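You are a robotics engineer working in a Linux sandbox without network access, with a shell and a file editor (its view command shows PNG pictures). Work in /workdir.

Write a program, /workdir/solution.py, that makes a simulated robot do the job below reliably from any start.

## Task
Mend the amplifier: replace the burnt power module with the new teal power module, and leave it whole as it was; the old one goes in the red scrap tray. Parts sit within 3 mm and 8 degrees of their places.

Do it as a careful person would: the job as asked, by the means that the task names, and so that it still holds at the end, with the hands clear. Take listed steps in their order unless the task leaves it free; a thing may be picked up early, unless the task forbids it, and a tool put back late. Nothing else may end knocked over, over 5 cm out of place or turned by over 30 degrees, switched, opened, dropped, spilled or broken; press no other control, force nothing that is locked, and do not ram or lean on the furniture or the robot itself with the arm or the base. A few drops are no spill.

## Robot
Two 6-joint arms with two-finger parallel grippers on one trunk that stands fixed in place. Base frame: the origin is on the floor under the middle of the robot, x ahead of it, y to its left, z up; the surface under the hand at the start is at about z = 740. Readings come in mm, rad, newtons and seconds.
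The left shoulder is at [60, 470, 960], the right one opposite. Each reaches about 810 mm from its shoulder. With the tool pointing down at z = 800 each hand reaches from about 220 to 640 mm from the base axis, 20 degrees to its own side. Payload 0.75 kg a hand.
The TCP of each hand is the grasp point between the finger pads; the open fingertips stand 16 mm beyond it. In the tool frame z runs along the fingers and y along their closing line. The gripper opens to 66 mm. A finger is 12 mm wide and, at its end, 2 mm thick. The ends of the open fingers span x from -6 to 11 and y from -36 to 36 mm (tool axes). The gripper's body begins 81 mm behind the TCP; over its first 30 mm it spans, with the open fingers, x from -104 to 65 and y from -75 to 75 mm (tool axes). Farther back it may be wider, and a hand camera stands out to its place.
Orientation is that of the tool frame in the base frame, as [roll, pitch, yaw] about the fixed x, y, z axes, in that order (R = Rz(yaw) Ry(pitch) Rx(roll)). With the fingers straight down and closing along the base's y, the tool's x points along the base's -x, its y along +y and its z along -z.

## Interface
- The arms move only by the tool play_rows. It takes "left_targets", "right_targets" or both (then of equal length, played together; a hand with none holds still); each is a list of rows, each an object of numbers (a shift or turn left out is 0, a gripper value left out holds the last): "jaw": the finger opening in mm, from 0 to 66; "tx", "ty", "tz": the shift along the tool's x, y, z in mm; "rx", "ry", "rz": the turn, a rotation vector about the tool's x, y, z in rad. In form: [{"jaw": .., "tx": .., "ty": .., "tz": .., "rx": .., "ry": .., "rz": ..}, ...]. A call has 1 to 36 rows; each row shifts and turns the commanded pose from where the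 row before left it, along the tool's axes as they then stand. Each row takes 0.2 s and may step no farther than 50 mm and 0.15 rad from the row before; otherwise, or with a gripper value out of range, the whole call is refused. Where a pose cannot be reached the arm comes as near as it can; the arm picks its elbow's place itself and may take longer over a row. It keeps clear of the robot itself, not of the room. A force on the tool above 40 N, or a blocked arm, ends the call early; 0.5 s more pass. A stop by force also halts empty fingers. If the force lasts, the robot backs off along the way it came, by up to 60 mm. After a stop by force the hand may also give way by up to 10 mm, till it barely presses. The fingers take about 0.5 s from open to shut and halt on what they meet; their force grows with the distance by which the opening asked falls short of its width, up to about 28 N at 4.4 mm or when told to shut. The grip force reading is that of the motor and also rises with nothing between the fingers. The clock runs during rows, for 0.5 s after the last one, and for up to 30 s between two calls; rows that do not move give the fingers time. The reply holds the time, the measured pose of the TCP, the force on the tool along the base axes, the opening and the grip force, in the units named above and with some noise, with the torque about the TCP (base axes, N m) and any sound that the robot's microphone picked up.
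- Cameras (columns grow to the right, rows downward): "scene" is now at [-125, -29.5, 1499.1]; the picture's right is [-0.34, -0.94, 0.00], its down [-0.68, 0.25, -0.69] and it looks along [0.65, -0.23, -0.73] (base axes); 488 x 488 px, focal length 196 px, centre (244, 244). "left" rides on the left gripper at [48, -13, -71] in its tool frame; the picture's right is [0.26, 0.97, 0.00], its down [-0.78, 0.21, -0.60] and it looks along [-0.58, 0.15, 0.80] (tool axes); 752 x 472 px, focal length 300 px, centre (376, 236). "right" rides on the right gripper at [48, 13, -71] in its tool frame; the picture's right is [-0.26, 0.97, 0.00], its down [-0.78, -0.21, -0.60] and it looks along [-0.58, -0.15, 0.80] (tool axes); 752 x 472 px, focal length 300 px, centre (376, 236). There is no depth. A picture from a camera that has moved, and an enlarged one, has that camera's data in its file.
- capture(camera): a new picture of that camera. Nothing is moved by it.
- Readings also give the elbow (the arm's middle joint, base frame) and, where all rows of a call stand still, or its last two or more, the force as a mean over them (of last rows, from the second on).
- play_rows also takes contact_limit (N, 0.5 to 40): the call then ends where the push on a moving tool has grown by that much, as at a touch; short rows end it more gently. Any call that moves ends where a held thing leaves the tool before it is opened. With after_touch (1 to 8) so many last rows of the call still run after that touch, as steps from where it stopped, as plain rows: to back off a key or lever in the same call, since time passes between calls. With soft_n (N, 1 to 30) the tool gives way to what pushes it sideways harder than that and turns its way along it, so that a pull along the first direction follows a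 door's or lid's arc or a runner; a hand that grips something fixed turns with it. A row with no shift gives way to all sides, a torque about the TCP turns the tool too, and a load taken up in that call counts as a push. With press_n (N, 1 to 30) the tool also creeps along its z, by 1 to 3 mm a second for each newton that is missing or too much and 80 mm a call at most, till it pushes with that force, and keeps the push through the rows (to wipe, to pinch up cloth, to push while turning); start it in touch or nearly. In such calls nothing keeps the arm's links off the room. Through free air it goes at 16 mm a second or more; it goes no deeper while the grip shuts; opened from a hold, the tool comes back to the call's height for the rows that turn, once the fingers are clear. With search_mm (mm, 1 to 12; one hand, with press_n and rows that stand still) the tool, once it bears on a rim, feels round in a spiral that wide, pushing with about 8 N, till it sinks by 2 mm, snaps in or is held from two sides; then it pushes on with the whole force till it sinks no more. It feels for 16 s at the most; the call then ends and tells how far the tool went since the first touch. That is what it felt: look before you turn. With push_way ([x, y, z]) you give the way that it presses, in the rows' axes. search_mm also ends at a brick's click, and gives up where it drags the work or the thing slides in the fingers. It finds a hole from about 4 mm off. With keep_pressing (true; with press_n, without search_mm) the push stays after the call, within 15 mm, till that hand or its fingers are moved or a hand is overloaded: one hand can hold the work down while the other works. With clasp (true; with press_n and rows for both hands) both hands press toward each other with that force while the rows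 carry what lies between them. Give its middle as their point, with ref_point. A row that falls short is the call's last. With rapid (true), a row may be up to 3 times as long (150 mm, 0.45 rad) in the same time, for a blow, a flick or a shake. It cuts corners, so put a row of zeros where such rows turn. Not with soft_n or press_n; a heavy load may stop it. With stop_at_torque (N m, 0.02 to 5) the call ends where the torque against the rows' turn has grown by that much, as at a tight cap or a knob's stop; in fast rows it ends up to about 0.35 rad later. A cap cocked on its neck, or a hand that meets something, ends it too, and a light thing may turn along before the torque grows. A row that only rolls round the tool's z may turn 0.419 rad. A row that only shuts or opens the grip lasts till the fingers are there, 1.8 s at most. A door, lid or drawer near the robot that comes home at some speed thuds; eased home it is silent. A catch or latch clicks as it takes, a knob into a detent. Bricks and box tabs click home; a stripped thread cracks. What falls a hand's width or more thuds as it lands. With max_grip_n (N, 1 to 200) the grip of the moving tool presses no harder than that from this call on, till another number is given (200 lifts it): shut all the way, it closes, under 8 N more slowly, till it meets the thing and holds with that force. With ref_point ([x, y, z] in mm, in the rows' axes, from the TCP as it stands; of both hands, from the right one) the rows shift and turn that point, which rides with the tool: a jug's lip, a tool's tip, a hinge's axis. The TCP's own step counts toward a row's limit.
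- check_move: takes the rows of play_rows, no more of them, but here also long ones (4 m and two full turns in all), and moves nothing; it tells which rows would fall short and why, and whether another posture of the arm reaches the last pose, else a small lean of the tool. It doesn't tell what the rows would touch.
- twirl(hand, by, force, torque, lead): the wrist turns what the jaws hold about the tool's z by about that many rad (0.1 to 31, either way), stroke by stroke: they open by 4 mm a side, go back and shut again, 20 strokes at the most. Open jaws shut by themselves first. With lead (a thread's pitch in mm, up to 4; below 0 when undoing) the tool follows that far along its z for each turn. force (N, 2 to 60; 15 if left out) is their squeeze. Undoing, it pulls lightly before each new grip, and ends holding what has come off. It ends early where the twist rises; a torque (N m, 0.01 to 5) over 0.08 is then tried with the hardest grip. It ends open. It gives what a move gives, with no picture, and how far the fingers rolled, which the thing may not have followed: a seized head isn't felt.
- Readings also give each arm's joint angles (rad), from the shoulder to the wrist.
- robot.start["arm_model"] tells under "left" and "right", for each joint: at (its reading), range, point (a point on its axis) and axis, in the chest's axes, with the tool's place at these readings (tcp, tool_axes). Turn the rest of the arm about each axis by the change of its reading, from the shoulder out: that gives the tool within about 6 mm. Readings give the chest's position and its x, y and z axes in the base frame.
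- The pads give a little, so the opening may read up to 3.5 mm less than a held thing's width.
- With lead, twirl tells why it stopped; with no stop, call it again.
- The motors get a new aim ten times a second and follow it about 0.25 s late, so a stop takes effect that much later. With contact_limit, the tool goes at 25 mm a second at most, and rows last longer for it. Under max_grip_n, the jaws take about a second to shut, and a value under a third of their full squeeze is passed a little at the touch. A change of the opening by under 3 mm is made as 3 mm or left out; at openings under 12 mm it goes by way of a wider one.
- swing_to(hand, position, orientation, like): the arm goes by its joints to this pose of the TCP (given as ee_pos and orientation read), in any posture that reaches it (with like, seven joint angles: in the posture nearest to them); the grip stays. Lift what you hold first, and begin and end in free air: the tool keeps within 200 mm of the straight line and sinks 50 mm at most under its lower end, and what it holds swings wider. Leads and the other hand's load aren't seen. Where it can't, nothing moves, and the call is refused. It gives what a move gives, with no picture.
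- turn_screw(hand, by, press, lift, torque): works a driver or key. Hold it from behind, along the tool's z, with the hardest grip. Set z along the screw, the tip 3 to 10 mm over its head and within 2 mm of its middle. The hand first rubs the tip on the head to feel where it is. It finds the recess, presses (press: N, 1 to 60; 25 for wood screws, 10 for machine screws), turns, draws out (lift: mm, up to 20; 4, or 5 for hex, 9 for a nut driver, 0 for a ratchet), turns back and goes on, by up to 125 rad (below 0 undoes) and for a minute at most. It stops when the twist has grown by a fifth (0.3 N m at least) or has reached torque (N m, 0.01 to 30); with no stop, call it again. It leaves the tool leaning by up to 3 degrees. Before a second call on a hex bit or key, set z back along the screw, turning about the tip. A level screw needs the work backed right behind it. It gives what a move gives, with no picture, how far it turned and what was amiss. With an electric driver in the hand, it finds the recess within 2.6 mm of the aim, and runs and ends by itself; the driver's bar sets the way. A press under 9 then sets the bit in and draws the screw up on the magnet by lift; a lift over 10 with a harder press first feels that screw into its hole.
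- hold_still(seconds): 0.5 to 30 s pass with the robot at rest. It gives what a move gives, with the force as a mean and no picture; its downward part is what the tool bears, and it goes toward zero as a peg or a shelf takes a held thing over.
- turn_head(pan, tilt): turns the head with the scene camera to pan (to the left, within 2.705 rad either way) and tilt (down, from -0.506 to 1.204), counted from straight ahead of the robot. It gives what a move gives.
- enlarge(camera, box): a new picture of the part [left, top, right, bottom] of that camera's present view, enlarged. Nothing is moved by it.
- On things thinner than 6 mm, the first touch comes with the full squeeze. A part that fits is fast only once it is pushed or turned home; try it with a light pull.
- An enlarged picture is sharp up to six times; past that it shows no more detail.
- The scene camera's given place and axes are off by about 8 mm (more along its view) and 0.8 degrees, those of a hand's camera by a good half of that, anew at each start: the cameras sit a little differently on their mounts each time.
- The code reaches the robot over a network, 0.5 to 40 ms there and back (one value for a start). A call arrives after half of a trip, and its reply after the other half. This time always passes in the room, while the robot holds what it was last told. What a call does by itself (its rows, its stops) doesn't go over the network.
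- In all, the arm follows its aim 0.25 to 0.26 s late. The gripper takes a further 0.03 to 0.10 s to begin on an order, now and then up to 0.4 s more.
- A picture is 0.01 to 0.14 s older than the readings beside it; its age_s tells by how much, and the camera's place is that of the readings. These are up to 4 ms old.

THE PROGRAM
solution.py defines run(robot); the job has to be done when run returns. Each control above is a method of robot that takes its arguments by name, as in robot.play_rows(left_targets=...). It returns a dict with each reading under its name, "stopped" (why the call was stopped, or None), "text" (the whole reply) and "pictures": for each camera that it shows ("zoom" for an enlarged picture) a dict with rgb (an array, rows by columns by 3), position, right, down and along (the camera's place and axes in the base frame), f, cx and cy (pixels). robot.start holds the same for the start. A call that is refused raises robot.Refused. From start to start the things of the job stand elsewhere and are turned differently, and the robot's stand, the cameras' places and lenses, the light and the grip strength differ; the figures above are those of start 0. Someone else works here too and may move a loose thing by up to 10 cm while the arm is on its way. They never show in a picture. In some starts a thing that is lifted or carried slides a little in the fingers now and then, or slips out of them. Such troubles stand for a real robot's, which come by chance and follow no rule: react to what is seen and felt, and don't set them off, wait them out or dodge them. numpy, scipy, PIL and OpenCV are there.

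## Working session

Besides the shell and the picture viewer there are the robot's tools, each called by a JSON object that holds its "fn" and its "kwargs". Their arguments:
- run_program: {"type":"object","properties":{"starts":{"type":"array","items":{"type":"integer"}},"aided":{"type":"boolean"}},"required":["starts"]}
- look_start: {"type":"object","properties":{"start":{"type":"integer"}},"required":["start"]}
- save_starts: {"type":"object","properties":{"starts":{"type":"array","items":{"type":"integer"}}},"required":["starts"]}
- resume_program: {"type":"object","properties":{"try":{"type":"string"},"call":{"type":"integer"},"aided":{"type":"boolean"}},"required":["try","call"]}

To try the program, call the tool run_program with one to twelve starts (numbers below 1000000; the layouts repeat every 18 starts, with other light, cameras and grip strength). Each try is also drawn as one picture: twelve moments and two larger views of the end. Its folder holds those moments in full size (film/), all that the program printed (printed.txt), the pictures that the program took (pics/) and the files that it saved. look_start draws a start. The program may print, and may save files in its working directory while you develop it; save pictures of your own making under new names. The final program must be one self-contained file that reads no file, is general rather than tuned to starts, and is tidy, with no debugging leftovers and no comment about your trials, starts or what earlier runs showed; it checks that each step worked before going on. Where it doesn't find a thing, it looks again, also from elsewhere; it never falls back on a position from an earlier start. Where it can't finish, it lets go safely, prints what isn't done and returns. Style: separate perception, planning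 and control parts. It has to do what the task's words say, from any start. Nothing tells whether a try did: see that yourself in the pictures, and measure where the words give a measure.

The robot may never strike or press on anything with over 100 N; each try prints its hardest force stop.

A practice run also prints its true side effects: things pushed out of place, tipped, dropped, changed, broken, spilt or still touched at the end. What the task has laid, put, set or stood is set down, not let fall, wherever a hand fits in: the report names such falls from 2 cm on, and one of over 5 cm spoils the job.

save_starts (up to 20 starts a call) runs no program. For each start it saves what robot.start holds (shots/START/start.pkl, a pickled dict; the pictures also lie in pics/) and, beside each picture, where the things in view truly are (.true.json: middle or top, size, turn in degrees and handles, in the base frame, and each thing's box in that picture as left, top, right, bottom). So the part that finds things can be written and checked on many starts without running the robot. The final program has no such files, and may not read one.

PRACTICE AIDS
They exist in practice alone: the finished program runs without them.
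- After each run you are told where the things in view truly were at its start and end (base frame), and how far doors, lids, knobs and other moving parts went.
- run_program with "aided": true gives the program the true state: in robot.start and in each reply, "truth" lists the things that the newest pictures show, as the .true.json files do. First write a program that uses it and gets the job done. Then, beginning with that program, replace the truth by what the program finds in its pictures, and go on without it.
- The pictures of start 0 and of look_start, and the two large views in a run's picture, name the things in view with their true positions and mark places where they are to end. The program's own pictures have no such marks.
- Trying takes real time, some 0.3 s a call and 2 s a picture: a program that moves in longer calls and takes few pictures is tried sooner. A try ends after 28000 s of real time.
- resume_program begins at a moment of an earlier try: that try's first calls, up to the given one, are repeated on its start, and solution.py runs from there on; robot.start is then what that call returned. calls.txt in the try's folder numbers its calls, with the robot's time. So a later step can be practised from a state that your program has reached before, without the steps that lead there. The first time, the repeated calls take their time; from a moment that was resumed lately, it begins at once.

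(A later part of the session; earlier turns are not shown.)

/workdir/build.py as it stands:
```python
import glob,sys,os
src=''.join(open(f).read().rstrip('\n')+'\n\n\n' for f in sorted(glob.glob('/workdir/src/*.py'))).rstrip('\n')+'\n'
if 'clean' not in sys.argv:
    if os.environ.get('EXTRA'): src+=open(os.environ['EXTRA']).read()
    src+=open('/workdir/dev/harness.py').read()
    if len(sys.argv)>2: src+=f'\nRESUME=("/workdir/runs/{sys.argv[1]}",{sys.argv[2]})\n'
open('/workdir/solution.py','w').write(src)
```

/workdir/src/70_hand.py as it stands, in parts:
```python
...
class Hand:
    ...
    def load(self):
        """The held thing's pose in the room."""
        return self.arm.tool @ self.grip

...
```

```bash
cd /workdir && cat src/80_*
```

```text
# ---------------------------------------------------------------------------
# Control: the job
# ---------------------------------------------------------------------------

ROUNDS = 12     # of looking and acting, for each step
UNMOVED = spread(0.4, 0.1)      # how far the case may seem to be from where it was just measured
LEFT_REST = pointing_down((280, 300, 1000), 0)
LEFT_LOOKOUTS = [pointing_down(place, 0) for place in ((330, 300, 900), (330, 200, 940))]
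RIGHT_LOOKOUTS = [pointing_down(place, 0) for place in ((300, -480, 920), (330, -400, 900))]
SURVEY = [pointing_down(place, yaw) for place, yaw in (((290, -250, 980), 20), ((380, -480, 960), 90), ((300, -470, 960), 0))]
# Tool poses in the amplifier's frame, from which each arm's joints are calibrated
RIGHT_STATIONS = [pointing_down((-100, 10, 110), 0), pointing_down((-60, -90, 100), 45),
                  pointing_down((0, -140, 100), 90), pointing_down((0, -50, 70), 90)]
LEFT_STATIONS = [pointing_down((-30, 100, 100), -70), pointing_down((-10, 70, 60), -90, -15),
                 pointing_down((-75, 40, 80), -10), pointing_down((-10, 90, 60), -90, -30)]
# The left hand's shut fingertips on the transformer; the two hands lean away from each other
BRACE = pointing_down((0, 46, -18.3), -90, -42) @ pose((-8.4, 0, -16.6))
BRACE_WAIT = shifted(BRACE, (0, 70, 80))
UNPLUGGING = grasp_of(OLD, OLD.holds[0], flip=180, lean=15, spare=14)


class Job:
    """Each step looks, and tells if its goal is met; if not, it acts once."""

    def __init__(self, robot):
        self.robot, self.room, self.head = robot, Room(), Head(robot)
        self.left, self.right = Hand(robot, "left", self.room), Hand(robot, "right", self.room)
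        self.snapped = set()
        self.setbacks = 0       # in the present step; they make the hand look from other sides
        self.braced = None      # the case as the left hand sees it, while that hand is at it
        self.steps = [("find the amplifier", self.get_ready),
                      ("take off the lid", lambda: self.set_aside(LID)),
                      ("take off the heat sink", lambda: self.set_aside(SINK)),
                      ("put the burnt module in the scrap tray", self.scrap),
                      ("fit the new module", lambda: self.fit(NEW)),
                      ("refit the heat sink", lambda: self.fit(SINK)),
                      ("refit the lid", lambda: self.fit(LID))]

    def run(self):
        while self.steps and self.persist(*self.steps[0]):
            self.steps.pop(0)
        self.persist("draw the hands back", self.withdraw)
        print("Not done: " + "; ".join(name for name, _ in self.steps) if self.steps else "The amplifier is mended.")

    def persist(self, name, step):
        troubled, self.setbacks = False, 0
        for _ in range(ROUNDS):
            try:
                if troubled:
                    self.recover()
                troubled = False
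                if step():
                    return True
            except (Trouble, self.robot.Refused) as trouble:
                print(f"{name}: {trouble}")
                troubled, self.setbacks = True, self.setbacks + 1
        return False

    # Steps

    def get_ready(self):
        for hand, rest in ((self.left, LEFT_REST), (self.right, RIGHT_LOOKOUTS[0])):
            hand.arm.anchor()
            hand.arm.glide(rest)
        view = self.head.look()
        rough = next((at for at in view.places(LID) if at[2, 3] > RIM), None)
        self.calibrate_camera(self.right, RIGHT_LOOKOUTS)
        if rough is None:
            raise Trouble("the amplifier is not seen")
        self.room.poses.update({LID: rough, CASE: rough @ inverse(LID.seated(np.eye(4)))})
        self.room.update(LID, self.right.calibrate_joints(LID, rough, self.varied(RIGHT_STATIONS)))
        case = self.room.poses[CASE]
        self.room.poses.update({part: part.seated(case) for part in (SINK, OLD)})
        self.head.correct(rough, self.room.poses[LID])
        view.place = self.head.place
        self.head.map_mat(view)
        for thing in (CASE, LID):
            view.hide(thing, self.room.poses[thing])
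        for thing in (TRAY, NEW, CARRIER):
            for at in itertools.islice(view.places(thing), 1):
                self.room.poses[thing] = at
                view.hide(thing, at)
        foot = view.backdrop(((case[0, 3] + 70, -540), (case[0, 3] + 380, 240)))
        if foot:
            self.room.add_backdrop(*foot)
        return True

    def set_aside(self, part):
        self.observe(part)
        if self.room.is_aside(part):
            return True
        self.pick(part)
        self.park()

    def scrap(self):
        hand, room = self.right, self.room
        case = room.poses[CASE]
        if room.is_home(OLD):
            self.prepare_brace()
        self.observe(OLD)
        if not room.is_home(OLD):
            self.end_brace()
            self.look_round(OLD)
            if TRAY in room.poses and room.is_in(OLD, TRAY):
                return True
        elif self.braced is None or not is_near(case, room.poses[CASE], 6, 4):
            raise Trouble("the amplifier has been moved")
        self.pick(OLD)
        floor = raised(self.observe(TRAY), -TRAY_DEPTH)
        at = hand.first_reachable(resting_on(floor @ flat(0, 0, 0, k * np.pi / 4), hand.grasp) for k in (0, -1, -2, 1))
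        hand.travel(raised(at, 45) @ inverse(hand.grip))
        hand.check_grip()
        hand.confirm(TRAY)
        hand.lower_onto(at)

    def fit(self, part):
        if part in self.snapped:
            self.observe(part)
            if self.room.is_home(part, 2.5, 4):
                return True
            self.snapped.remove(part)
        ready = part is not LID or self.room.is_aside(LID)
        if ready:
            self.gauge_case(part)
        self.observe(part)
        if part is NEW:
            self.look_round(part)
        self.pick(part)
        seat = plan_seat(self.room, self.right.chain, part, self.right.grasp)
        if ready and seat is not None:
            self.seat(part, seat)
        else:
            self.park()

    def withdraw(self):
        self.recover()
        self.right.travel(RIGHT_LOOKOUTS[0])
        return True

    # Looking

    def varied(self, stations):
        """After a setback, the same stations a little to one side."""
        angle = 2.4 * self.setbacks
        return [shifted(station, np.array([np.cos(angle), np.sin(angle), 1]) * 15 * (angle > 0)) for station in stations]

    def calibrate_camera(self, hand, lookouts):
        for lookout in lookouts:
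            hand.travel(lookout)
            if hand.calibrate_camera():
                return
        raise Trouble("the fingers are not seen")

    def guesses(self, thing):
        """Where to look for a thing: where it was, where the head sees it, where the hand sees it from above."""
        if thing in self.room.poses:
            yield self.room.poses[thing]
        self.right.travel(RIGHT_LOOKOUTS[0])
        yield from self.head.look().places(thing)
        for station in SURVEY:
            self.right.travel(station)
            yield from self.right.look(thing).places(thing)

    def observe(self, thing):
        """Go and measure where a thing is."""
        hand, room = self.right, self.room
        if thing in PARTS and thing is not LID and room.is_home(thing):
            self.observe(CASE)
            with contextlib.suppress(Trouble):
                return hand.confirm(thing)
        for guess in self.guesses(thing):
            at = self.measure(thing, guess)
            if at is not None:
                room.update(thing, twin_near(at, guess))
                return room.poses[thing]
        raise Trouble(f"{thing.name} is not found")

    def measure(self, thing, guess):
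        """Look round a guessed pose, from up to three sides; gives the thing's pose or None."""
        hand, views, fits = self.right, [], []
        lodgings = [thing.seated(self.room.poses[CASE]) @ lie for lie in thing.lodgings]
        viewpoints = collections.deque(plan_viewpoints(self.room, hand.chain, hand.points, guess, 10 + thing.half[1] / 2))
        viewpoints.rotate(-(self.setbacks // 2) * (thing in PARTS))
        for viewpoint in itertools.islice(filter(hand.can_go, viewpoints), 3):
            hand.travel(viewpoint)
            views.append(hand.look(thing))
            found = views[-1].fits_round(thing, guess, lodgings=lodgings)
            if found and is_plain(found[0], guess):
                return found[0].pose
            fits += found[:3]
        return agreed_pose(thing, views, fits)

    def look_round(self, thing):
        """Note where the thing's neighbours are now."""
        here = self.room.poses[thing]
        for other in (TRAY, CARRIER):
            was = self.room.poses.get(other, flat(*here[:2, 3], other.levels[0]))
            if np.linalg.norm((was - here)[:2, 3]) < 120 + other.half[1]:
                at = self.right.look(other).spot(other, was)
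                if at is not None and not is_near(at, was, 10, 5):
                    self.room.update(other, level(at))

    def gauge_case(self, part):
        """A part in the hand hides much of the case, so measure that beforehand; for the lid,
        which hides it all, from where the hand will then be."""
        hand, case = self.right, self.observe(CASE)
        if part is LID:
            grasp = hand.choose_grasp(LID)
            seat = plan_seat(self.room, hand.chain, LID, grasp)
            if seat is not None:
                hand.travel(raised(case @ seat @ grasp.tool, 12))
                hand.confirm(CASE, slack=UNMOVED)

    # Handling

    def pick(self, part):
        hand, plugged = self.right, self.room.is_home(part)
        try:
            grasp = UNPLUGGING if self.braced is not None else hand.choose_grasp(part)
        except Trouble:
            if not plugged:
                hand.drag(*plan_drag(self.room, hand.chain, part))
            raise
        hand.close_on(part, grasp)
        start = hand.arm.tool
        if self.braced is not None:
            self.brace()
            hand.unplug(57)
            self.end_brace()
        elif plugged:
            hand.unplug()
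        hand.lift(start)

    def park(self):
        """Set the held part down on bare mat, or else where it was taken."""
        hand = self.right
        self.head.map_mat(self.head.look())
        places = plan_parking(self.room, hand.chain, hand.held, hand.grasp, self.head.grid, self.head.bare)
        at = hand.first_reachable(itertools.chain(places, [hand.origin]))
        hand.travel(raised(at, 25) @ inverse(hand.grip))
        hand.check_grip()
        hand.lower_onto(at)

    def seat(self, part, seat):
        hand, room = self.right, self.room

        def goal(above):
            return raised(room.poses[CASE] @ seat, part.entry + above) @ inverse(hand.grip)

        for _ in range(2):
            hand.travel(goal(25))
            for above, within in ((20, FAIR), (8, FINE)):
                hand.arm.glide(goal(above), pace=8)
                hand.arm.settle(goal(above), within)
                hand.check_grip()
                if part is not LID and above > 10:
                    hand.confirm(CASE, slack=UNMOVED)
            hand.arm.settle(goal(7))
            if hand.push_home(room.poses[CASE] @ seat):
                self.snapped.add(part)
                return hand.let_go()
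            hand.arm.relax()
            hand.unplug()
        raise Trouble(f"{part.name} does not go home")

    def prepare_brace(self):
        self.right.travel(RIGHT_LOOKOUTS[0])
        self.calibrate_camera(self.left, LEFT_LOOKOUTS)
        self.braced = self.left.calibrate_joints(CASE, self.room.poses[CASE], self.varied(LEFT_STATIONS))
        self.left.arm.glide(self.braced @ BRACE_WAIT)
        self.left.arm.jaws(0)

    def brace(self):
        arm, goal = self.left.arm, self.braced @ BRACE
        arm.glide(raised(goal, 30), pace=15)
        arm.settle(raised(goal, 30), FAIR)
        arm.glide(raised(goal, 5), pace=6)
        for force in (2, 6, 12, 18):
            arm.lean(goal, -force)
        if abs(arm.tool[2, 3] - goal[2, 3]) > 9:
            raise Trouble("the left hand does not find the transformer")

    def end_brace(self):
        if self.braced is not None:
            arm = self.left.arm
            arm.relax()
            arm.glide(raised(arm.tool, 25), self.braced @ BRACE_WAIT, pace=15)
            arm.glide(LEFT_REST)
            self.braced = None

    def recover(self):
        """Get both hands empty and into free air."""
        hand = self.right
        if hand.is_holding and is_near(hand.load, hand.held.seated(self.room.poses[CASE]), 8, 8):
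            hand.let_go()
        self.end_brace()
        if hand.is_holding:
            hand.arm.glide(cruising(self.room, hand.points, hand.arm.tool), pace=10)
            hand.arm.anchor()
            with contextlib.suppress(Trouble):
                self.park()
        if hand.is_holding:
            hand.set_down()
        elif hand.held:
            self.room.poses[hand.held] = flat(*hand.load[:2, 3], hand.held.levels[0], yaw_of(hand.load))
            hand.held = None
        if hand.grasp:
            hand.back_off()
        hand.arm.glide(cruising(self.room, hand.points, hand.arm.tool))
        hand.arm.anchor()
        hand.arm.jaws(66)


def run(robot):
    Job(robot).run()
```

```bash
cd /workdir && cat dev/t65.py dev/vs.py dev/t58.py dev/t59.py dev/x7.py; cat tmp/t59_base.txt; cat dev/dl.py
```

```text
from dl import *
ims=[]
for d in sorted(glob.glob(f'runs/{sys.argv[1]}*')):
    rs=pickle.load(open(d+'/set.pkl','rb')); tr=next((r['true'] for r in rs if r['true']),None)
    print(d[-3:],len(rs),tr and (tr['centre'],tr['yaw'],tr['tilt']),rs[0]['guess'][:3,3].round())
    im=cv2.imdecode(rs[0]['pic']['png'],1)[:400,100:650,::-1].copy(); cv2.putText(im,d[-3:],(5,25),0,.9,(0,255,255),2); ims.append(im)
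mont(ims,'tmp/m.png',4,400)
from dl import *
THINGS={t.name:t for t in(NEW,OLD,SINK,LID,CASE,TRAY,CARRIER)}
def records(name,runs='*'):
    for f in sorted(glob.glob(f'/workdir/tmp/views/{runs}.pkl')):
        for r in pickle.load(open(f,'rb')):
            if r['thing']==name: yield r
def as_view(r):
    p=Picture({**r['pic'],'rgb':cv2.imdecode(r['pic']['png'],1)})
    return View(p,r['place'],r['mat'],[([Solid(s) for s in a],b) for a,b in r['screens']])
def label(im,s): cv2.putText(im,s,(5,22),0,.8,(0,255,255),2); return im
from vs import *
import time
from multiprocessing import Pool
LODGED=[pose((s*x,0,z),EY*np.radians(s*d)) for s in (-1,1) for x,z,d in ((27.7,-10.2,39),(35,-2.4,90),(52,-2.4,-90))]+[pose((0,-28,15.5),EX*np.radians(-24))]
def view(r):
    v=as_view(r)
    for k,p in r['poses'].items():
        if k!=r['thing']: v.hide(THINGS[k],p)
    return v
def one(r):
    v=view(r); seat=SINK.seated(r['poses']['the amplifier'])
    fits=[v.locate(SINK,seat@l,spread((2,6,2),(3,4,4)),spread((6,15,6),10)) for l in LODGED]
    f=max(fits,key=Fit.merit); tr=r['true']
    s='%s %d t%s | '%(r['run'][-3:],r['n'],tr and tr['tilt'])+' '.join('%.2f/%3d%s'%(g.share,g.count,'*' if g is f else ' ') for g in fits)+' t%d'%np.degrees(tilt_of(f.pose))
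    return s,label(draw(v.picture,[(SINK.shape,f.seen,v.screens)]),r['run'][-3:]+':%d'%r['n'])
if __name__=='__main__':
  rs=[r for a in sys.argv[1:] for f in sorted(glob.glob(f'tmp/sets/*{a}.pkl')) for r in pickle.load(open(f,'rb'))[:3] if r['thing']=='the heat sink']
  with Pool(2) as p: out=p.map(one,rs)
  for s,_ in out: print(s)
  mont([i[:330,130:630] for _,i in out],'tmp/m.png',3,500)
from vs import *
from t58 import view
import time
from multiprocessing import Pool
def one(rs):
    th=THINGS[rs[0]['thing']]; guess=rs[0]['guess']; t=time.time()
    lod=[th.seated(rs[0]['poses']['the amplifier'])@l for l in th.lodgings]
    views=[];fits=[];at=None;s=''
    for r in rs:
        views.append(view(r)); found=views[-1].fits_round(th,guess,lodgings=lod)
        s+=' ['+' '.join('%.2f/%d/t%d'%(f.share,f.count,np.degrees(tilt_of(f.pose))) for f in found[:3])+']'
        if found and is_plain(found[0],guess): at=found[0].pose; s+=' plain'; break
        fits+=found[:3]
    else: at=agreed_pose(th,views,fits)
    tr=next((r['true'] for r in rs if r['true']),None)
    mid=th.corners.min(0)/2+th.corners.max(0)/2
    return '%s %d %s true %s t%s -> %s %.0fs'%(rs[0]['run'][-3:],rs[0]['n'],th.name[4:8],tr and tr['centre'],tr and tr['tilt'],None if at is None else (carry(at,mid).round().tolist(),round(np.degrees(tilt_of(at)))),time.time()-t)+s
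if __name__=='__main__':
  sets=[]
  for a in sys.argv[1:]:
    for f in sorted(glob.glob(f'tmp/sets/{a}*.pkl')):
        rs=pickle.load(open(f,'rb'))
        for e in sorted({r['event'] for r in rs}):
            g=[r for r in rs if r['event']==e and not r['zoom']][:3]
            if g: sets.append(g)
  with Pool(2) as p:
    for s in p.imap(one,sets): print(s,flush=True)
# dev only: let one thing fall early on its way, take views of it, and stop
_WHAT = "WHAT"
_travel = Hand.travel
class _Done(BaseException): pass
def _drop_travel(self, goal):
    job = Dbg.job
    if self.held is not globals()[_WHAT]:
        return _travel(self, goal)
    rng = np.random.default_rng([int(abs(job.robot.start["left_ee_pos"][0] * 10)), int(abs(job.robot.start["left_ee_pos"][1] * 10))])
    route = plan_route(self.room, self.chain, self.points, self.arm.tool, goal)
    steps = [s for a, b in zip([self.arm.tool] + route, route) for s in between(a, b, 20)]
    far = np.cumsum([np.linalg.norm((a - b)[:3, 3]) for a, b in zip([self.arm.tool] + steps, steps)])
    k = min(np.searchsorted(far, rng.uniform(25, 190)), len(steps) - 15)
    self.arm.glide(*steps[3:k:4], steps[k])
    thing, guess = self.held, flat(*self.load[:2, 3], self.held.levels[0], yaw_of(self.load))
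    self.arm.jaws(self.grasp.width + 8); self.arm.glide(raised(self.arm.tool, 25)); self.arm.jaws(0)
    log("DROP", _p(self.load)); job.recover()
    out = []
    def keep(v, cam):
        n = Dbg.tape.n; tr = Dbg.tape.truth.get(TRUE[thing.name], (0, None))
        out.append(dict(n=n, cam=cam, thing=thing.name, event=0, guess=guess, place=v.place, mat=v.mat, zoom=False, screens=[([s.points for s in a], b) for a, b in v.screens],
            true=tr[1] if tr[0] == n else None, pic=list(Dbg.tape.tape[n][2]["pictures"].values())[0], poses={k.name: p.copy() for k, p in job.room.poses.items()},
            amptrue=Dbg.tape.truth.get("amplifier", (0, None))[1], fixtures=job.room.fixtures))
    for vp in itertools.islice(filter(self.can_go, plan_viewpoints(self.room, self.chain, self.points, guess, 10 + thing.half[1] / 2)), 4):
        _travel(self, vp); keep(self.eye.look(), "right")
    _travel(self, RIGHT_LOOKOUTS[0]); keep(job.head.look(), "head")
    pickle.dump(out, open("set.pkl", "wb"))
    job.steps = []; job.persist = lambda *a: False
    raise _Done
Hand.travel = _drop_travel
_jrun = Job.run
def _r(self):
    if _WHAT == "NEW": del self.steps[3]
    try: _jrun(self)
    except _Done: pass
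Job.run = _r
118 75 heat true [489.0, -61.0, 770.0] t40 -> ([485.0, -57.0, 770.0], 38) 18s [0.85/375/t42 0.73/167/t102] [0.86/398/t38 0.71/230/t91] [0.87/415/t38]
119 80 heat true [385.0, -59.0, 775.0] t34 -> ([387.0, -61.0, 776.0], 35) 15s [0.72/199/t90] [0.83/377/t34 0.80/216/t90 0.70/275/t77] [0.74/410/t40 0.70/415/t41]
124 82 heat true [357.0, -86.0, 797.0] t25 -> ([363.0, -97.0, 798.0], 26) 16s [0.93/204/t25] [1.00/220/t25 0.75/243/t22] [1.00/255/t25 0.70/335/t30]
125 72 heat true [449.0, -150.0, 793.0] t29 -> None 20s [0.74/208/t6] [0.82/160/t62 0.74/142/t1] [0.75/188/t33 0.74/80/t20]
128 85 heat true [408.0, -93.0, 800.0] t27 -> ([423.0, -104.0, 801.0], 28) 21s [0.95/283/t27] [1.00/217/t27 0.81/170/t32] [0.92/223/t27]
118 78 heat true [489.0, -55.0, 770.0] t39 -> ([486.0, -52.0, 770.0], 38) 22s [0.96/312/t38 0.83/379/t42] [0.97/404/t37 0.73/401/t39 0.71/275/t86] [0.93/414/t38 0.81/406/t43]
119 45 lid true [357.0, -117.0, 816.0] t0 -> None 6s [] [] []
119 107 heat true [389.0, -61.0, 771.0] t40 -> ([391.0, -64.0, 771.0], 40) 15s [0.97/323/t39 0.90/396/t41 0.74/277/t84] [0.93/406/t40 0.77/275/t83] [0.97/415/t40]
120 72 heat true [423.0, -209.0, 754.0] t169 -> None 23s [0.75/90/t99] [] [0.79/311/t36 0.77/273/t36 0.72/167/t10]
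121 76 heat true [482.0, -162.0, 750.0] t180 -> None 26s [0.76/246/t55] [0.72/178/t0 0.72/178/t0 0.72/178/t0] [0.75/148/t83]
122 76 heat true [449.0, -51.0, 770.0] t90 -> ([441.0, -39.0, 770.0], 90) 20s [0.95/276/t89] [1.00/275/t89 0.92/281/t33] [0.99/237/t89 0.97/363/t37 0.99/60/t1]
123 86 heat true [422.0, -57.0, 770.0] t39 -> ([421.0, -53.0, 767.0], 38) 29s [0.88/251/t37 0.82/60/t3] [0.77/248/t43 0.76/267/t36 0.71/256/t88] [0.80/261/t37 0.79/279/t33 0.74/278/t39]
124 82 heat true [355.0, -85.0, 797.0] t25 -> ([362.0, -96.0, 797.0], 25) 15s [0.99/204/t24] [1.00/219/t24 0.72/264/t88] [1.00/260/t24 0.73/310/t35]
125 77 heat true [422.0, -161.0, 750.0] t0 -> ([415.0, -147.0, 750.0], 1) 4s [1.00/251/t0] plain
126 71 heat true [421.0, -55.0, 770.0] t38 -> ([416.0, -50.0, 770.0], 40) 21s [0.83/249/t40 0.71/228/t84 0.80/60/t2] [0.78/270/t38 1.00/60/t1] [0.80/279/t39 0.71/250/t53 0.80/79/t5]
127 74 heat true [327.0, -98.0, 750.0] t0 -> None 15s [0.73/246/t75] [0.74/50/t37] []
128 77 heat true [414.0, -81.0, 797.0] t23 -> ([428.0, -92.0, 798.0], 23) 23s [0.71/216/t22] [0.98/217/t23 0.81/262/t36 0.71/211/t85] [0.98/224/t23 0.76/280/t40]
129 81 heat true [456.0, -57.0, 783.0] t0 -> ([456.0, -46.0, 785.0], 0) 3s [0.97/255/t0 1.00/60/t0] plain
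111 70 heat true [421.0, -58.0, 770.0] t38 -> ([420.0, -47.0, 770.0], 37) 18s [0.83/145/t36] [0.82/204/t40 0.78/220/t90 0.75/211/t20] [0.85/199/t39 0.70/233/t94]
111 265 new  true [435.0, -67.0, 761.0] t7 -> ([432.0, -56.0, 763.0], 9) 15s [0.88/159/t6] [0.90/147/t6] [0.84/153/t8 0.80/153/t9 0.74/59/t87]
114 74 heat true [434.0, -137.0, 779.0] t71 -> None 22s [0.75/254/t89] [0.80/136/t8 0.72/331/t34] [0.74/231/t95]
114 174 new  true [383.0, -28.0, 771.0] t90 -> None 19s [0.74/68/t95] [] [0.74/110/t147]
115 214 new  true [497.0, -281.0, 754.0] t180 -> None 24s [] [] []
116 176 new  true [374.0, -188.0, 750.0] t29 -> ([369.0, -178.0, 750.0], 28) 27s [] [0.78/164/t27] [0.78/164/t27]
import glob,pickle,sys,os
sys.path.insert(0,'/workdir')
from mont import mont
for _f in sorted(glob.glob('/workdir/src/*.py')): exec(compile(open(_f).read(),_f,'exec'))
np.set_printoptions(precision=2,suppress=True,linewidth=200)
def load(f):
    d=pickle.load(open(f,'rb')); p=Picture(d); p.d=d; p.name=f; return p
def draw(p,items,k=1,gamma=1):
    im=(255*(p.rgb[:,:,::-1]/255.)**gamma).astype('u1'); im=cv2.resize(im,None,fx=k,fy=k,interpolation=cv2.INTER_CUBIC)
    for n,it in enumerate(items):
        shape,seen=it[:2]; rows=shape.visible(seen,it[2] if len(it)>2 else ())
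        for u in p.project(carry(seen,rows[:,0])):
            if abs(u).max()<1e4: cv2.circle(im,(int((u[0]*k-.5)*16),int((u[1]*k-.5)*16)),12,[(0,0,255),(255,0,255),(0,255,255),(255,128,0)][n%4],-1,cv2.LINE_AA,4)
    return im
def rect(p,seen,z,x0,x1,y0,y1,res,gamma=1,grid=10,axes=(0,1,2)):
    xs=np.arange(x0,x1,res)+res/2; ys=np.arange(y0,y1,res)+res/2
    X,Y=np.meshgrid(xs,ys,indexing='ij'); P=np.zeros(X.shape+(3,)); P[...,axes[0]]=X; P[...,axes[1]]=Y; P[...,axes[2]]=z
    im=sample(p.plain,p.project(carry(seen,P)))[:,:,::-1]; im=(255*(im/255.)**gamma).astype('u1').copy()
    if grid:
        for x in range(int(np.ceil(x0/grid))*grid,int(x1),grid):
            v=int((x-x0)/res); cv2.line(im,(0,v),(12,v),(0,0,255),1); cv2.putText(im,str(x),(14,v+4),0,.4,(0,0,255),1)
            for y in range(int(np.ceil(y0/grid))*grid,int(y1),grid): cv2.circle(im,(int((y-y0)/res),v),1,(0,0,255),-1)
        for y in range(int(np.ceil(y0/grid))*grid,int(y1),grid):
            u=int((y-y0)/res); cv2.line(im,(u,0),(u,12),(0,0,255),1); cv2.putText(im,str(y),(u-10,24),0,.4,(0,0,255),1)
    return im
def dsix(T): s=six(T); s[3:]=np.degrees(s[3:]); return s
def read_pose(r,h='right'):
    T=np.eye(4); T[:3,:3]=Rotation.from_euler('xyz',r[h+'_orientation']).as_matrix(); T[:3,3]=r[h+'_ee_pos']; return T

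CAM0=np.eye(4); CAM0[:3,:3]=Rotation.from_matrix(np.array([[-0.256,0.967,0],[-0.776,-0.2055,-0.597],[-0.577,-0.153,0.802]]).T).as_matrix(); CAM0[:3,3]=[48,12.8,-70.9]
def fit_params(build,q0,obs,fixed=(),iters=4,reach=3,verbose=True,sigma=None,per_pic=False):
    """obs: list of [pictures, seen, screens, (prior)]"""
    q=dict(q0); names=[k for k in q if k not in fixed]; sigma=spread(20,5) if sigma is None else sigma
    for it in range(iters):
        cache={}
        def get(p):
            key=id(p) if per_pic else 0
            if key not in cache:
                a=(p,) if per_pic else ()
                shape=build(*a,**q); cache[key]=shape,np.stack([(build(*a,**{**q,k:q[k]+1e-5}).data[:,0]-shape.data[:,0])/1e-5 for k in names],-1),{r.tobytes():i for i,r in enumerate(shape.data)}
            return cache[key]
        H=np.eye(len(names))*1.; g=np.zeros(len(names)); shares=[]
        for o in obs:
            prior=o[3] if len(o)>3 else o[1]
            fit=refine([(p,get(p)[0]) for p in o[0]],o[1],prior,sigma,o[2],(5,3,3)); o[1]=fit.seen; shares.append(fit.share); seen=o[1]
            Js=[];Ms=[];Ws=[]
            for p in o[0]:
                shape,D,key=get(p)
                rows=shape.visible(seen,o[2]); idx=np.array([key[r.tobytes()] for r in rows])
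                pts,px,n=project_edges(p,rows,seen[:3,:3],seen[:3,3]); keep=p.inside(px,8)
                if keep.sum()<5: continue
                off,clear=find_edges(p,px[keep],n[keep],rows[keep,3],reach)
                ray=pts[keep,:2]/pts[keep,2:]; n=n[keep]
                pull=np.column_stack([n,-np.sum(n*ray,1)])*(p.f/pts[keep,2])[:,None]@seen[:3,:3]
                Js.append(np.hstack([pull,np.cross(rows[keep,0],pull),np.einsum('ni,nik->nk',pull,D[idx[keep]])])); Ms.append(off); Ws.append(clear/(1+(off/(reach/3))**2)**2)
            if not Js: continue
            J=np.vstack(Js); m=np.concatenate(Ms); w=np.concatenate(Ws)
            A=J.T*w@J; b=J.T@(w*m); A[:6,:6]+=np.diag(sigma**-2); b[:6]-=six(inverse(prior)@seen)/sigma**2; Ai=np.linalg.inv(A[:6,:6])
            H+=A[6:,6:]-A[6:,:6]@Ai@A[:6,6:]; g+=b[6:]-A[6:,:6]@Ai@b[:6]
        st=np.linalg.solve(H,g)
        for k,s in zip(names,st): q[k]+=s
    if verbose:
        sd=np.sqrt(np.diag(np.linalg.inv(H)))
        print(' '.join(f'{k}={q[k]:.2f}({s:.2f})' for k,s in zip(names,sd))); print('shares',np.array(shares))
    return q
def calib(d):
    ps=[load(f) for f in sorted(glob.glob(d+'/p*_f.pkl'))[:3]]
    js=[p.d['read']['right_gripper_width'] for p in ps]
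    f=search(ps[0],finger_shape(js[0]),inverse(CAM0)@scatter(spread(5,0.3),4000),spread(10,0.5),blur=5)
    f=refine([(p,finger_shape(j)) for p,j in zip(ps,js)],f.seen,inverse(CAM0),spread(4,.3),reaches=(5,3,3,2))
    return f.seen
def scr(p,tool): return [(finger_solids(round(p.d['read']['right_gripper_width'])),tool)]
def plot(series,title='',size=(640,400),dots=True):
    W,H=size; im=np.full((H,W,3),255,np.uint8)
    xs=np.concatenate([np.ravel(s[0]) for s in series]); ys=np.concatenate([np.ravel(s[1]) for s in series])
    x0,x1,y0,y1=xs.min(),xs.max()+1e-9,ys.min(),ys.max()+1e-9
    f=lambda x,y:(int(45+(x-x0)/(x1-x0)*(W-55)),int(H-22-(y-y0)/(y1-y0)*(H-42)))
    def ticks(a,b):
        s=10**np.floor(np.log10((b-a)/4)); s*=[k for k in(1,2,5,10) if (b-a)/(s*k)<=10][0]; return np.arange(np.ceil(a/s)*s,b,s)
    for t in ticks(x0,x1): cv2.line(im,f(t,y0),f(t,y1),(220,)*3); cv2.putText(im,f'{t:.4g}',(f(t,y0)[0]-12,H-6),0,.38,(0,0,0))
    for t in ticks(y0,y1): cv2.line(im,f(x0,t),f(x1,t),(220,)*3); cv2.putText(im,f'{t:.4g}',(2,f(x0,t)[1]+4),0,.38,(0,0,0))
    for n,s in enumerate(series):
        c=[(200,0,0),(0,0,220),(0,150,0),(200,0,200),(0,160,200),(0,0,0)][n%6]; P=[f(x,y) for x,y in zip(*s[:2])]
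        if len(s)<3: cv2.polylines(im,[np.array(P)],False,c,1,cv2.LINE_AA)
        if dots:
            for p in P: cv2.circle(im,p,2,c,-1)
    cv2.putText(im,title,(50,14),0,.5,(0,0,0)); return im
def view(f):
    p=load(f); v=View(p,p.pose,p.d.get('mat',None) if 'mat' in p.d else mat_tint(p),[(finger_solids(round(p.d['opening'])),inverse(p.d['mount']))]); v.d=p.d; v.tool=p.pose@inverse(p.d['mount']); return v

def sview(f):
    p=load(f); return View(p,p.pose,mat_tint(p))

import json
def png(f):
    return Picture({**json.load(open(f[:-3]+'json')),'rgb':cv2.imread(f)[:,:,::-1].copy()})
```

```bash
cd /workdir && PYTHONPATH=$PYTHONPATH:dev:. python3 dev/t65.py 042; python3 build.py clean; wc solution.py
```

```text
159 5 ([422.0, -144.0, 750.0], 95.0, 0) [ 421. -141.  760.]
160 5 ([486.0, -78.0, 750.0], -120.0, 0) [494. -92. 760.]
161 5 ([269.0, -223.0, 750.0], -116.0, 180) [375. -86. 760.]
162 5 ([344.0, -112.0, 750.0], 20.0, 0) [ 339. -107.  760.]
163 5 ([515.0, -222.0, 756.0], -5.0, 90) [ 506. -121.  760.]
164 5 ([433.0, -87.0, 766.0], -92.0, 90) [423. -98. 760.]
165 5 ([491.0, -74.0, 760.0], -103.0, 180) [455. -49. 760.]
166 5 ([405.0, -55.0, 782.0], 87.0, 0) [397. -52. 760.]
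167 5 ([359.0, -84.0, 765.0], 90.0, 57) [378. -73. 760.]
168 5 ([429.0, -103.0, 774.0], 13.0, 67) [400. -85. 760.]
 1857 10421 86400 solution.py
```

View /workdir/tmp/m.png

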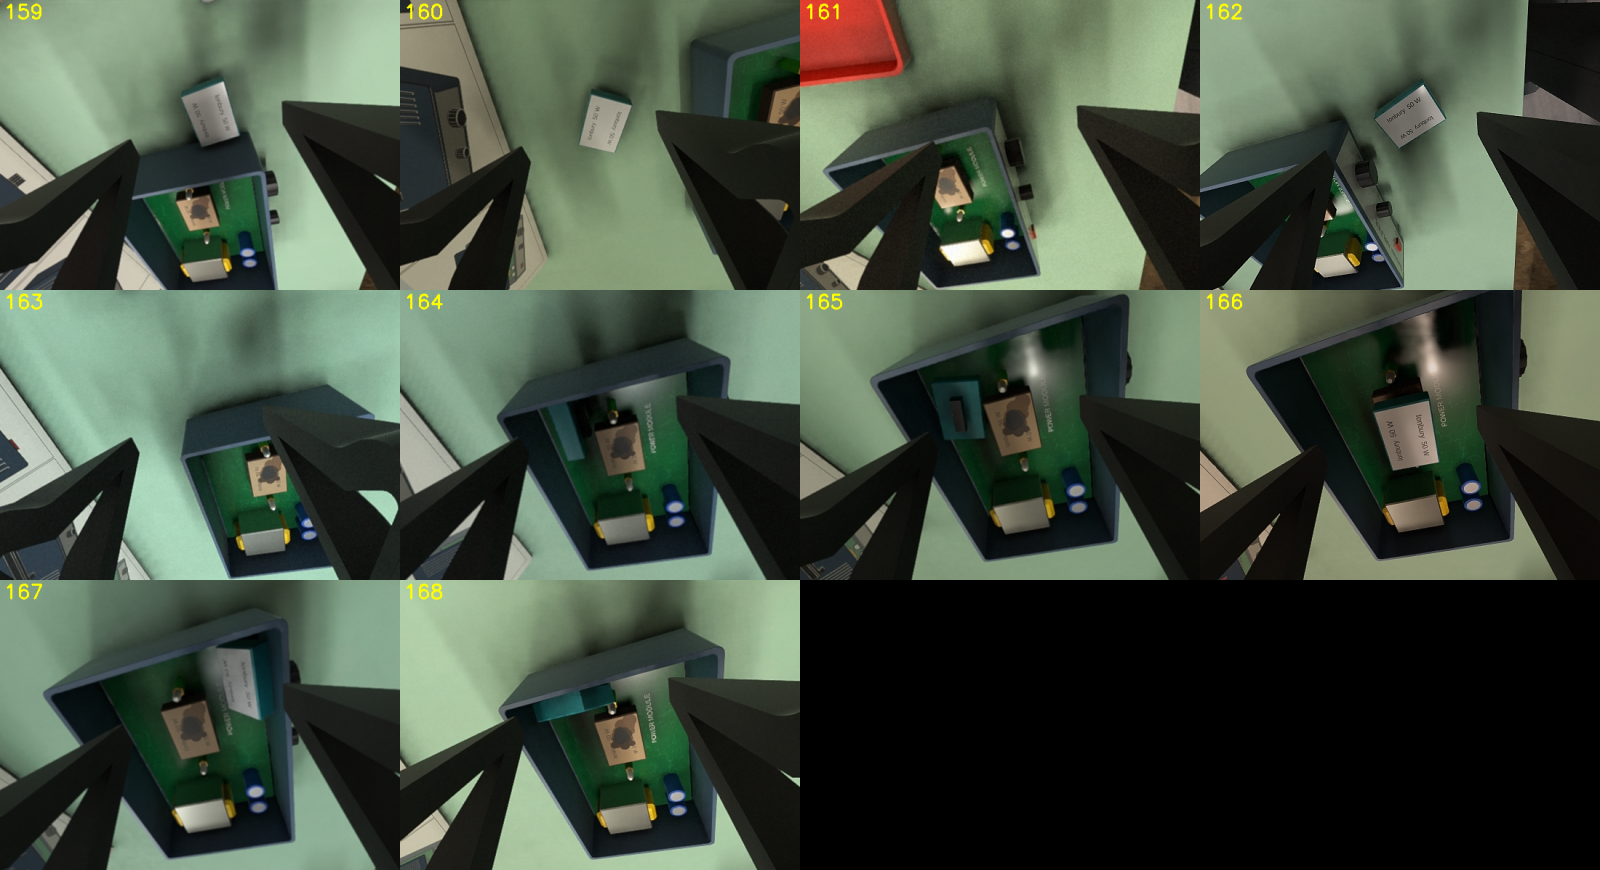

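```bash
cd /workdir && cp -r src tmp/src_ctx10a && for d in runs/04[012]_*; do python3 - "$d" <<'E'
import sys,pickle,os
d=sys.argv[1]
if os.path.exists(d+'/set.pkl'):
    rs=pickle.load(open(d+'/set.pkl','rb'))
    for r in rs: r['run']=os.path.basename(d)
    rs=[r for r in rs if r['cam']=='right']+[dict(r,event=1,zoom=True) for r in rs if r['cam']=='head']
    n=os.path.basename(d); pickle.dump(rs,open(f'tmp/sets/{n[:3]}_{n[-3:]}.pkl','wb'))
E
done; ls tmp/sets | tr '\n' ' '; (PYTHONPATH=$PYTHONPATH:dev:. nohup python3 dev/t59.py 040 041 042 > tmp/t59_base2.txt 2>&1 &)
```

```text
033_start105.pkl 034_start111.pkl 034_start114.pkl 034_start115.pkl 034_start116.pkl 035_start118.pkl 035_start119.pkl 035_start120.pkl 035_start121.pkl 035_start122.pkl 035_start123.pkl 035_start124.pkl 035_start125.pkl 035_start126.pkl 035_start127.pkl 035_start128.pkl 035_start129.pkl 036_start118.pkl 036_start119.pkl 036_start123.pkl 036_start124.pkl 036_start125.pkl 036_start128.pkl 037_start114.pkl 037_start132.pkl 040_139.pkl 040_140.pkl 040_141.pkl 040_142.pkl 040_143.pkl 040_144.pkl 040_145.pkl 040_146.pkl 041_147.pkl 041_148.pkl 041_149.pkl 041_150.pkl 041_151.pkl 041_152.pkl 041_153.pkl 041_154.pkl 041_155.pkl 041_156.pkl 041_157.pkl 041_158.pkl 042_159.pkl 042_160.pkl 042_161.pkl 042_162.pkl 042_163.pkl 042_164.pkl 042_165.pkl 042_166.pkl 042_167.pkl 042_168.pkl 
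```

{"fn": "run_program", "kwargs": {"starts": [169,170,171,172,173,174,175,176,177,178,179,180]}}

```text
start 169: the program ran to its end; ended at 406 s after 356 calls; force stops 0; side effects: none; picture: runs/043_start169/film.png
truly, at the start (base frame, mm): teal power module middle [340.0, -178.0, 750.0], turned 98.0 degrees; amplifier lid middle [405.0, -30.0, 810.0], turned -90.0 degrees; red scrap tray top [475.0, -300.0, 744.0], turned -90.0 degrees; amplifier middle [399.0, -30.0, 770.0], turned -90.0 degrees; red scrap tray middle [475.0, -300.0, 753.0], turned -90.0 degrees; module carrier middle [290.0, -208.0, 746.0], turned -101.0 degrees; leaflet middle [646.0, -5.0, 873.0], turned -87.0 degrees
truly, at the end (base frame, mm): heat sink middle [406.0, -58.0, 782.0], turned -90.0 degrees; amplifier lid middle [406.0, -30.0, 810.0], turned -90.0 degrees; burnt power module middle [475.0, -297.0, 754.0], turned 90.0 degrees; red scrap tray top [475.0, -300.0, 744.0], turned -90.0 degrees; red scrap tray middle [475.0, -300.0, 753.0], turned -90.0 degrees; module carrier middle [290.0, -208.0, 746.0], turned -101.0 degrees; amplifier middle [400.0, -30.0, 770.0], turned -90.0 degrees
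The amplifier is mended.

start 170: the program ran to its end; ended at 357 s after 341 calls; force stops 0; side effects: none; picture: runs/043_start170/film.png
truly, at the start (base frame, mm): teal power module middle [338.0, -309.0, 750.0], turned 79.0 degrees; amplifier lid middle [405.0, -30.0, 810.0], turned -90.0 degrees; red scrap tray top [475.0, -300.0, 744.0], turned -90.0 degrees; amplifier middle [399.0, -30.0, 770.0], turned -90.0 degrees; red scrap tray middle [475.0, -300.0, 753.0], turned -90.0 degrees; module carrier middle [335.0, -245.0, 746.0], turned -90.0 degrees; leaflet middle [627.0, 79.0, 873.0], turned -77.0 degrees
truly, at the end (base frame, mm): teal power module middle [406.0, -57.0, 762.0], turned 91.0 degrees; heat sink middle [406.0, -57.0, 782.0], turned -90.0 degrees; amplifier lid middle [406.0, -29.0, 810.0], turned -90.0 degrees; burnt power module middle [477.0, -295.0, 754.0], turned 90.0 degrees; red scrap tray top [475.0, -300.0, 744.0], turned -90.0 degrees; module carrier middle [335.0, -245.0, 746.0], turned -90.0 degrees; red scrap tray middle [475.0, -300.0, 753.0], turned -90.0 degrees; amplifier middle [400.0, -29.0, 770.0], turned -90.0 degrees
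The amplifier is mended.

start 171: the program ran to its end; ended at 379 s after 337 calls; force stops 0; side effects: none; picture: runs/043_start171/film.png
truly, at the start (base frame, mm): teal power module middle [314.0, -347.0, 750.0], turned 61.0 degrees; amplifier lid middle [355.0, -30.0, 810.0], turned -90.0 degrees; red scrap tray top [425.0, -300.0, 744.0], turned -90.0 degrees; amplifier middle [349.0, -30.0, 770.0], turned -90.0 degrees; module carrier middle [285.0, -245.0, 746.0], turned -90.0 degrees; leaflet middle [611.0, 26.0, 873.0], turned -106.0 degrees; red scrap tray middle [425.0, -300.0, 753.0], turned -90.0 degrees
truly, at the end (base frame, mm): teal power module middle [356.0, -59.0, 762.0], turned 91.0 degrees; heat sink middle [356.0, -59.0, 782.0], turned -89.0 degrees; amplifier lid middle [355.0, -31.0, 810.0], turned -89.0 degrees; burnt power module middle [424.0, -298.0, 754.0], turned 90.0 degrees; red scrap tray top [425.0, -300.0, 744.0], turned -90.0 degrees; red scrap tray middle [425.0, -300.0, 753.0], turned -90.0 degrees; module carrier middle [285.0, -245.0, 746.0], turned -90.0 degrees; amplifier middle [349.0, -31.0, 770.0], turned -89.0 degrees
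The amplifier is mended.

start 172: the program ran to its end; ended at 416 s after 371 calls; force stops 0; side effects: none; picture: runs/043_start172/film.png
truly, at the start (base frame, mm): teal power module middle [529.0, -176.0, 750.0], turned -93.0 degrees; amplifier lid middle [455.0, -30.0, 810.0], turned -90.0 degrees; red scrap tray top [525.0, -300.0, 744.0], turned -90.0 degrees; amplifier middle [449.0, -30.0, 770.0], turned -90.0 degrees; module carrier middle [385.0, -245.0, 746.0], turned -90.0 degrees; red scrap tray middle [525.0, -300.0, 753.0], turned -90.0 degrees
truly, at the end (base frame, mm): heat sink middle [459.0, -57.0, 782.0], turned -89.0 degrees; amplifier lid middle [458.0, -29.0, 810.0], turned -88.0 degrees; burnt power module middle [526.0, -292.0, 754.0], turned 90.0 degrees; red scrap tray top [525.0, -300.0, 744.0], turned -90.0 degrees; module carrier middle [385.0, -245.0, 746.0], turned -90.0 degrees; red scrap tray middle [525.0, -300.0, 753.0], turned -90.0 degrees; amplifier middle [452.0, -29.0, 770.0], turned -88.0 degrees
fit the new module: the new module is no longer seen where it was
The amplifier is mended.

start 173: the program ran to its end; ended at 349 s after 315 calls; force stops 0; side effects: none; picture: runs/043_start173/film.png
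truly, at the start (base frame, mm): teal power module middle [281.0, -169.0, 750.0], turned 140.0 degrees; amplifier lid middle [355.0, -30.0, 810.0], turned -90.0 degrees; red scrap tray top [425.0, -300.0, 744.0], turned -90.0 degrees; amplifier middle [349.0, -30.0, 770.0], turned -90.0 degrees; red scrap tray middle [425.0, -300.0, 753.0], turned -90.0 degrees; module carrier middle [285.0, -245.0, 746.0], turned -90.0 degrees; leaflet middle [674.0, -9.0, 873.0], turned -93.0 degrees
truly, at the end (base frame, mm): teal power module middle [356.0, -57.0, 762.0], turned 91.0 degrees; heat sink middle [355.0, -57.0, 782.0], turned -89.0 degrees; amplifier lid middle [355.0, -29.0, 810.0], turned -90.0 degrees; burnt power module middle [425.0, -298.0, 754.0], turned 90.0 degrees; red scrap tray top [425.0, -300.0, 744.0], turned -90.0 degrees; red scrap tray middle [425.0, -300.0, 753.0], turned -90.0 degrees; module carrier middle [285.0, -245.0, 746.0], turned -90.0 degrees; amplifier middle [349.0, -29.0, 770.0], turned -90.0 degrees
The amplifier is mended.

start 174: the program ran to its end; ended at 387 s after 351 calls; force stops 0; side effects: none; picture: runs/043_start174/film.png
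truly, at the start (base frame, mm): teal power module middle [289.0, -129.0, 750.0], turned 25.0 degrees; amplifier lid middle [405.0, -30.0, 810.0], turned -90.0 degrees; red scrap tray top [475.0, -300.0, 744.0], turned -90.0 degrees; amplifier middle [399.0, -30.0, 770.0], turned -90.0 degrees; red scrap tray middle [475.0, -300.0, 753.0], turned -90.0 degrees; module carrier middle [335.0, -245.0, 746.0], turned -90.0 degrees; leaflet middle [651.0, -81.0, 873.0], turned -93.0 degrees
truly, at the end (base frame, mm): heat sink middle [407.0, -58.0, 782.0], turned -89.0 degrees; amplifier lid middle [406.0, -30.0, 810.0], turned -89.0 degrees; burnt power module middle [482.0, -292.0, 754.0], turned 90.0 degrees; red scrap tray top [475.0, -300.0, 744.0], turned -90.0 degrees; module carrier middle [335.0, -245.0, 746.0], turned -90.0 degrees; red scrap tray middle [475.0, -300.0, 753.0], turned -90.0 degrees; amplifier middle [400.0, -30.0, 770.0], turned -89.0 degrees
put the burnt module in the scrap tray: the scrap tray is no longer seen where it was
The amplifier is mended.

start 175: the program ran to its end; ended at 353 s after 335 calls; force stops 0; side effects: none; picture: runs/043_start175/film.png
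truly, at the start (base frame, mm): teal power module middle [397.0, -172.0, 752.0], turned 54.0 degrees; amplifier lid middle [455.0, -30.0, 810.0], turned -90.0 degrees; red scrap tray top [525.0, -300.0, 744.0], turned -90.0 degrees; amplifier middle [449.0, -30.0, 770.0], turned -90.0 degrees; red scrap tray middle [525.0, -300.0, 753.0], turned -90.0 degrees; module carrier middle [362.0, -219.0, 746.0], turned -88.0 degrees; leaflet middle [756.0, -119.0, 873.0], turned -98.0 degrees
truly, at the end (base frame, mm): teal power module middle [457.0, -57.0, 762.0], turned 90.0 degrees; heat sink middle [457.0, -57.0, 782.0], turned -89.0 degrees; amplifier lid middle [457.0, -29.0, 810.0], turned -89.0 degrees; burnt power module middle [531.0, -293.0, 754.0], turned 90.0 degrees; red scrap tray top [526.0, -299.0, 744.0], turned -90.0 degrees; module carrier middle [361.0, -221.0, 746.0], turned -88.0 degrees; red scrap tray middle [526.0, -299.0, 753.0], turned -90.0 degrees; amplifier middle [451.0, -29.0, 770.0], turned -89.0 degrees
The amplifier is mended.

start 176: the program ran to its end; ended at 358 s after 326 calls; force stops 0; side effects: none; picture: runs/043_start176/film.png
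truly, at the start (base frame, mm): teal power module middle [296.0, -160.0, 750.0], turned -111.0 degrees; amplifier lid middle [405.0, -30.0, 810.0], turned -90.0 degrees; red scrap tray top [475.0, -300.0, 744.0], turned -90.0 degrees; amplifier middle [399.0, -30.0, 770.0], turned -90.0 degrees; module carrier middle [335.0, -245.0, 746.0], turned -90.0 degrees; red scrap tray middle [475.0, -300.0, 753.0], turned -90.0 degrees; leaflet middle [647.0, 88.0, 873.0], turned -77.0 degrees
truly, at the end (base frame, mm): heat sink middle [406.0, -58.0, 782.0], turned -90.0 degrees; amplifier lid middle [405.0, -30.0, 810.0], turned -90.0 degrees; burnt power module middle [476.0, -296.0, 754.0], turned 90.0 degrees; red scrap tray top [475.0, -300.0, 744.0], turned -90.0 degrees; module carrier middle [335.0, -245.0, 746.0], turned -90.0 degrees; red scrap tray middle [475.0, -300.0, 753.0], turned -90.0 degrees; amplifier middle [399.0, -30.0, 770.0], turned -90.0 degrees
The amplifier is mended.

start 177: the program ran to its end; ended at 427 s after 413 calls; force stops 2, the hardest at 40 N; side effects: none; picture: runs/043_start177/film.png
truly, at the start (base frame, mm): teal power module middle [414.0, -169.0, 750.0], turned 96.0 degrees; amplifier lid middle [455.0, -30.0, 810.0], turned -90.0 degrees; red scrap tray top [525.0, -300.0, 744.0], turned -90.0 degrees; amplifier middle [449.0, -30.0, 770.0], turned -90.0 degrees; module carrier middle [385.0, -245.0, 746.0], turned -90.0 degrees; red scrap tray middle [525.0, -300.0, 753.0], turned -90.0 degrees; leaflet middle [664.0, 14.0, 873.0], turned -82.0 degrees
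truly, at the end (base frame, mm): heat sink middle [442.0, -73.0, 782.0], turned -92.0 degrees; amplifier lid middle [443.0, -45.0, 810.0], turned -92.0 degrees; burnt power module middle [527.0, -296.0, 754.0], turned 90.0 degrees; red scrap tray top [525.0, -300.0, 744.0], turned -90.0 degrees; module carrier middle [385.0, -245.0, 746.0], turned -90.0 degrees; red scrap tray middle [525.0, -300.0, 753.0], turned -90.0 degrees; amplifier middle [437.0, -45.0, 770.0], turned -92.0 degrees
fit the new module: stopped in row 4 (right hand): the force on the tool passed its limit at 40 N (the readings are from after the stop); the commanded pose is now the measured one
fit the new module: stopped in row 7 (right hand): the force on the tool passed its limit at 40 N (the readings are from after the stop); the commanded pose is now the measured one
The amplifier is mended.

start 178: the program ran to its end; ended at 366 s after 309 calls; force stops 0; side effects: none; picture: runs/043_start178/film.png
truly, at the start (base frame, mm): teal power module middle [456.0, -140.0, 750.0], turned -131.0 degrees; amplifier lid middle [355.0, -30.0, 810.0], turned -90.0 degrees; red scrap tray top [425.0, -300.0, 744.0], turned -90.0 degrees; amplifier middle [349.0, -30.0, 770.0], turned -90.0 degrees; red scrap tray middle [425.0, -300.0, 753.0], turned -90.0 degrees; module carrier middle [285.0, -245.0, 746.0], turned -90.0 degrees; leaflet middle [665.0, -119.0, 873.0], turned -102.0 degrees
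truly, at the end (base frame, mm): teal power module middle [358.0, -58.0, 762.0], turned 91.0 degrees; heat sink middle [358.0, -58.0, 782.0], turned -89.0 degrees; amplifier lid middle [357.0, -30.0, 810.0], turned -89.0 degrees; burnt power module middle [429.0, -295.0, 754.0], turned 90.0 degrees; red scrap tray top [426.0, -299.0, 744.0], turned -90.0 degrees; red scrap tray middle [426.0, -299.0, 753.0], turned -90.0 degrees; module carrier middle [285.0, -245.0, 746.0], turned -90.0 degrees; amplifier middle [351.0, -30.0, 770.0], turned -89.0 degrees
The amplifier is mended.

start 179: the program ran to its end; ended at 323 s after 304 calls; force stops 0; side effects: none; picture: runs/043_start179/film.png
truly, at the start (base frame, mm): teal power module middle [328.0, -133.0, 750.0], turned 131.0 degrees; amplifier lid middle [455.0, -30.0, 810.0], turned -90.0 degrees; red scrap tray top [494.0, -211.0, 744.0], turned 170.0 degrees; module carrier middle [385.0, -245.0, 746.0], turned -90.0 degrees; amplifier middle [449.0, -30.0, 770.0], turned -90.0 degrees; red scrap tray middle [494.0, -211.0, 753.0], turned 170.0 degrees; leaflet middle [737.0, 65.0, 873.0], turned -71.0 degrees
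truly, at the end (base frame, mm): heat sink middle [455.0, -59.0, 782.0], turned -90.0 degrees; amplifier lid middle [455.0, -31.0, 810.0], turned -90.0 degrees; burnt power module middle [494.0, -206.0, 754.0], turned -10.0 degrees; red scrap tray top [494.0, -211.0, 744.0], turned 170.0 degrees; module carrier middle [385.0, -245.0, 746.0], turned -90.0 degrees; red scrap tray middle [494.0, -211.0, 753.0], turned 170.0 degrees; amplifier middle [449.0, -31.0, 770.0], turned -90.0 degrees
The amplifier is mended.

start 180: the program ran to its end; ended at 330 s after 300 calls; force stops 0; side effects: none; picture: runs/043_start180/film.png
truly, at the start (base frame, mm): teal power module middle [320.0, -119.0, 750.0], turned 3.0 degrees; amplifier lid middle [455.0, -30.0, 810.0], turned -90.0 degrees; red scrap tray top [525.0, -300.0, 744.0], turned -90.0 degrees; amplifier middle [449.0, -30.0, 770.0], turned -90.0 degrees; module carrier middle [385.0, -245.0, 746.0], turned -90.0 degrees; red scrap tray middle [525.0, -300.0, 753.0], turned -90.0 degrees; leaflet middle [775.0, -50.0, 873.0], turned -106.0 degrees
truly, at the end (base frame, mm): heat sink middle [458.0, -57.0, 782.0], turned -88.0 degrees; amplifier lid middle [457.0, -29.0, 810.0], turned -89.0 degrees; burnt power module middle [530.0, -297.0, 754.0], turned 90.0 degrees; red scrap tray top [525.0, -300.0, 744.0], turned -90.0 degrees; module carrier middle [385.0, -245.0, 746.0], turned -90.0 degrees; red scrap tray middle [525.0, -300.0, 753.0], turned -90.0 degrees; amplifier middle [451.0, -29.0, 770.0], turned -88.0 degrees
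The amplifier is mended.
```

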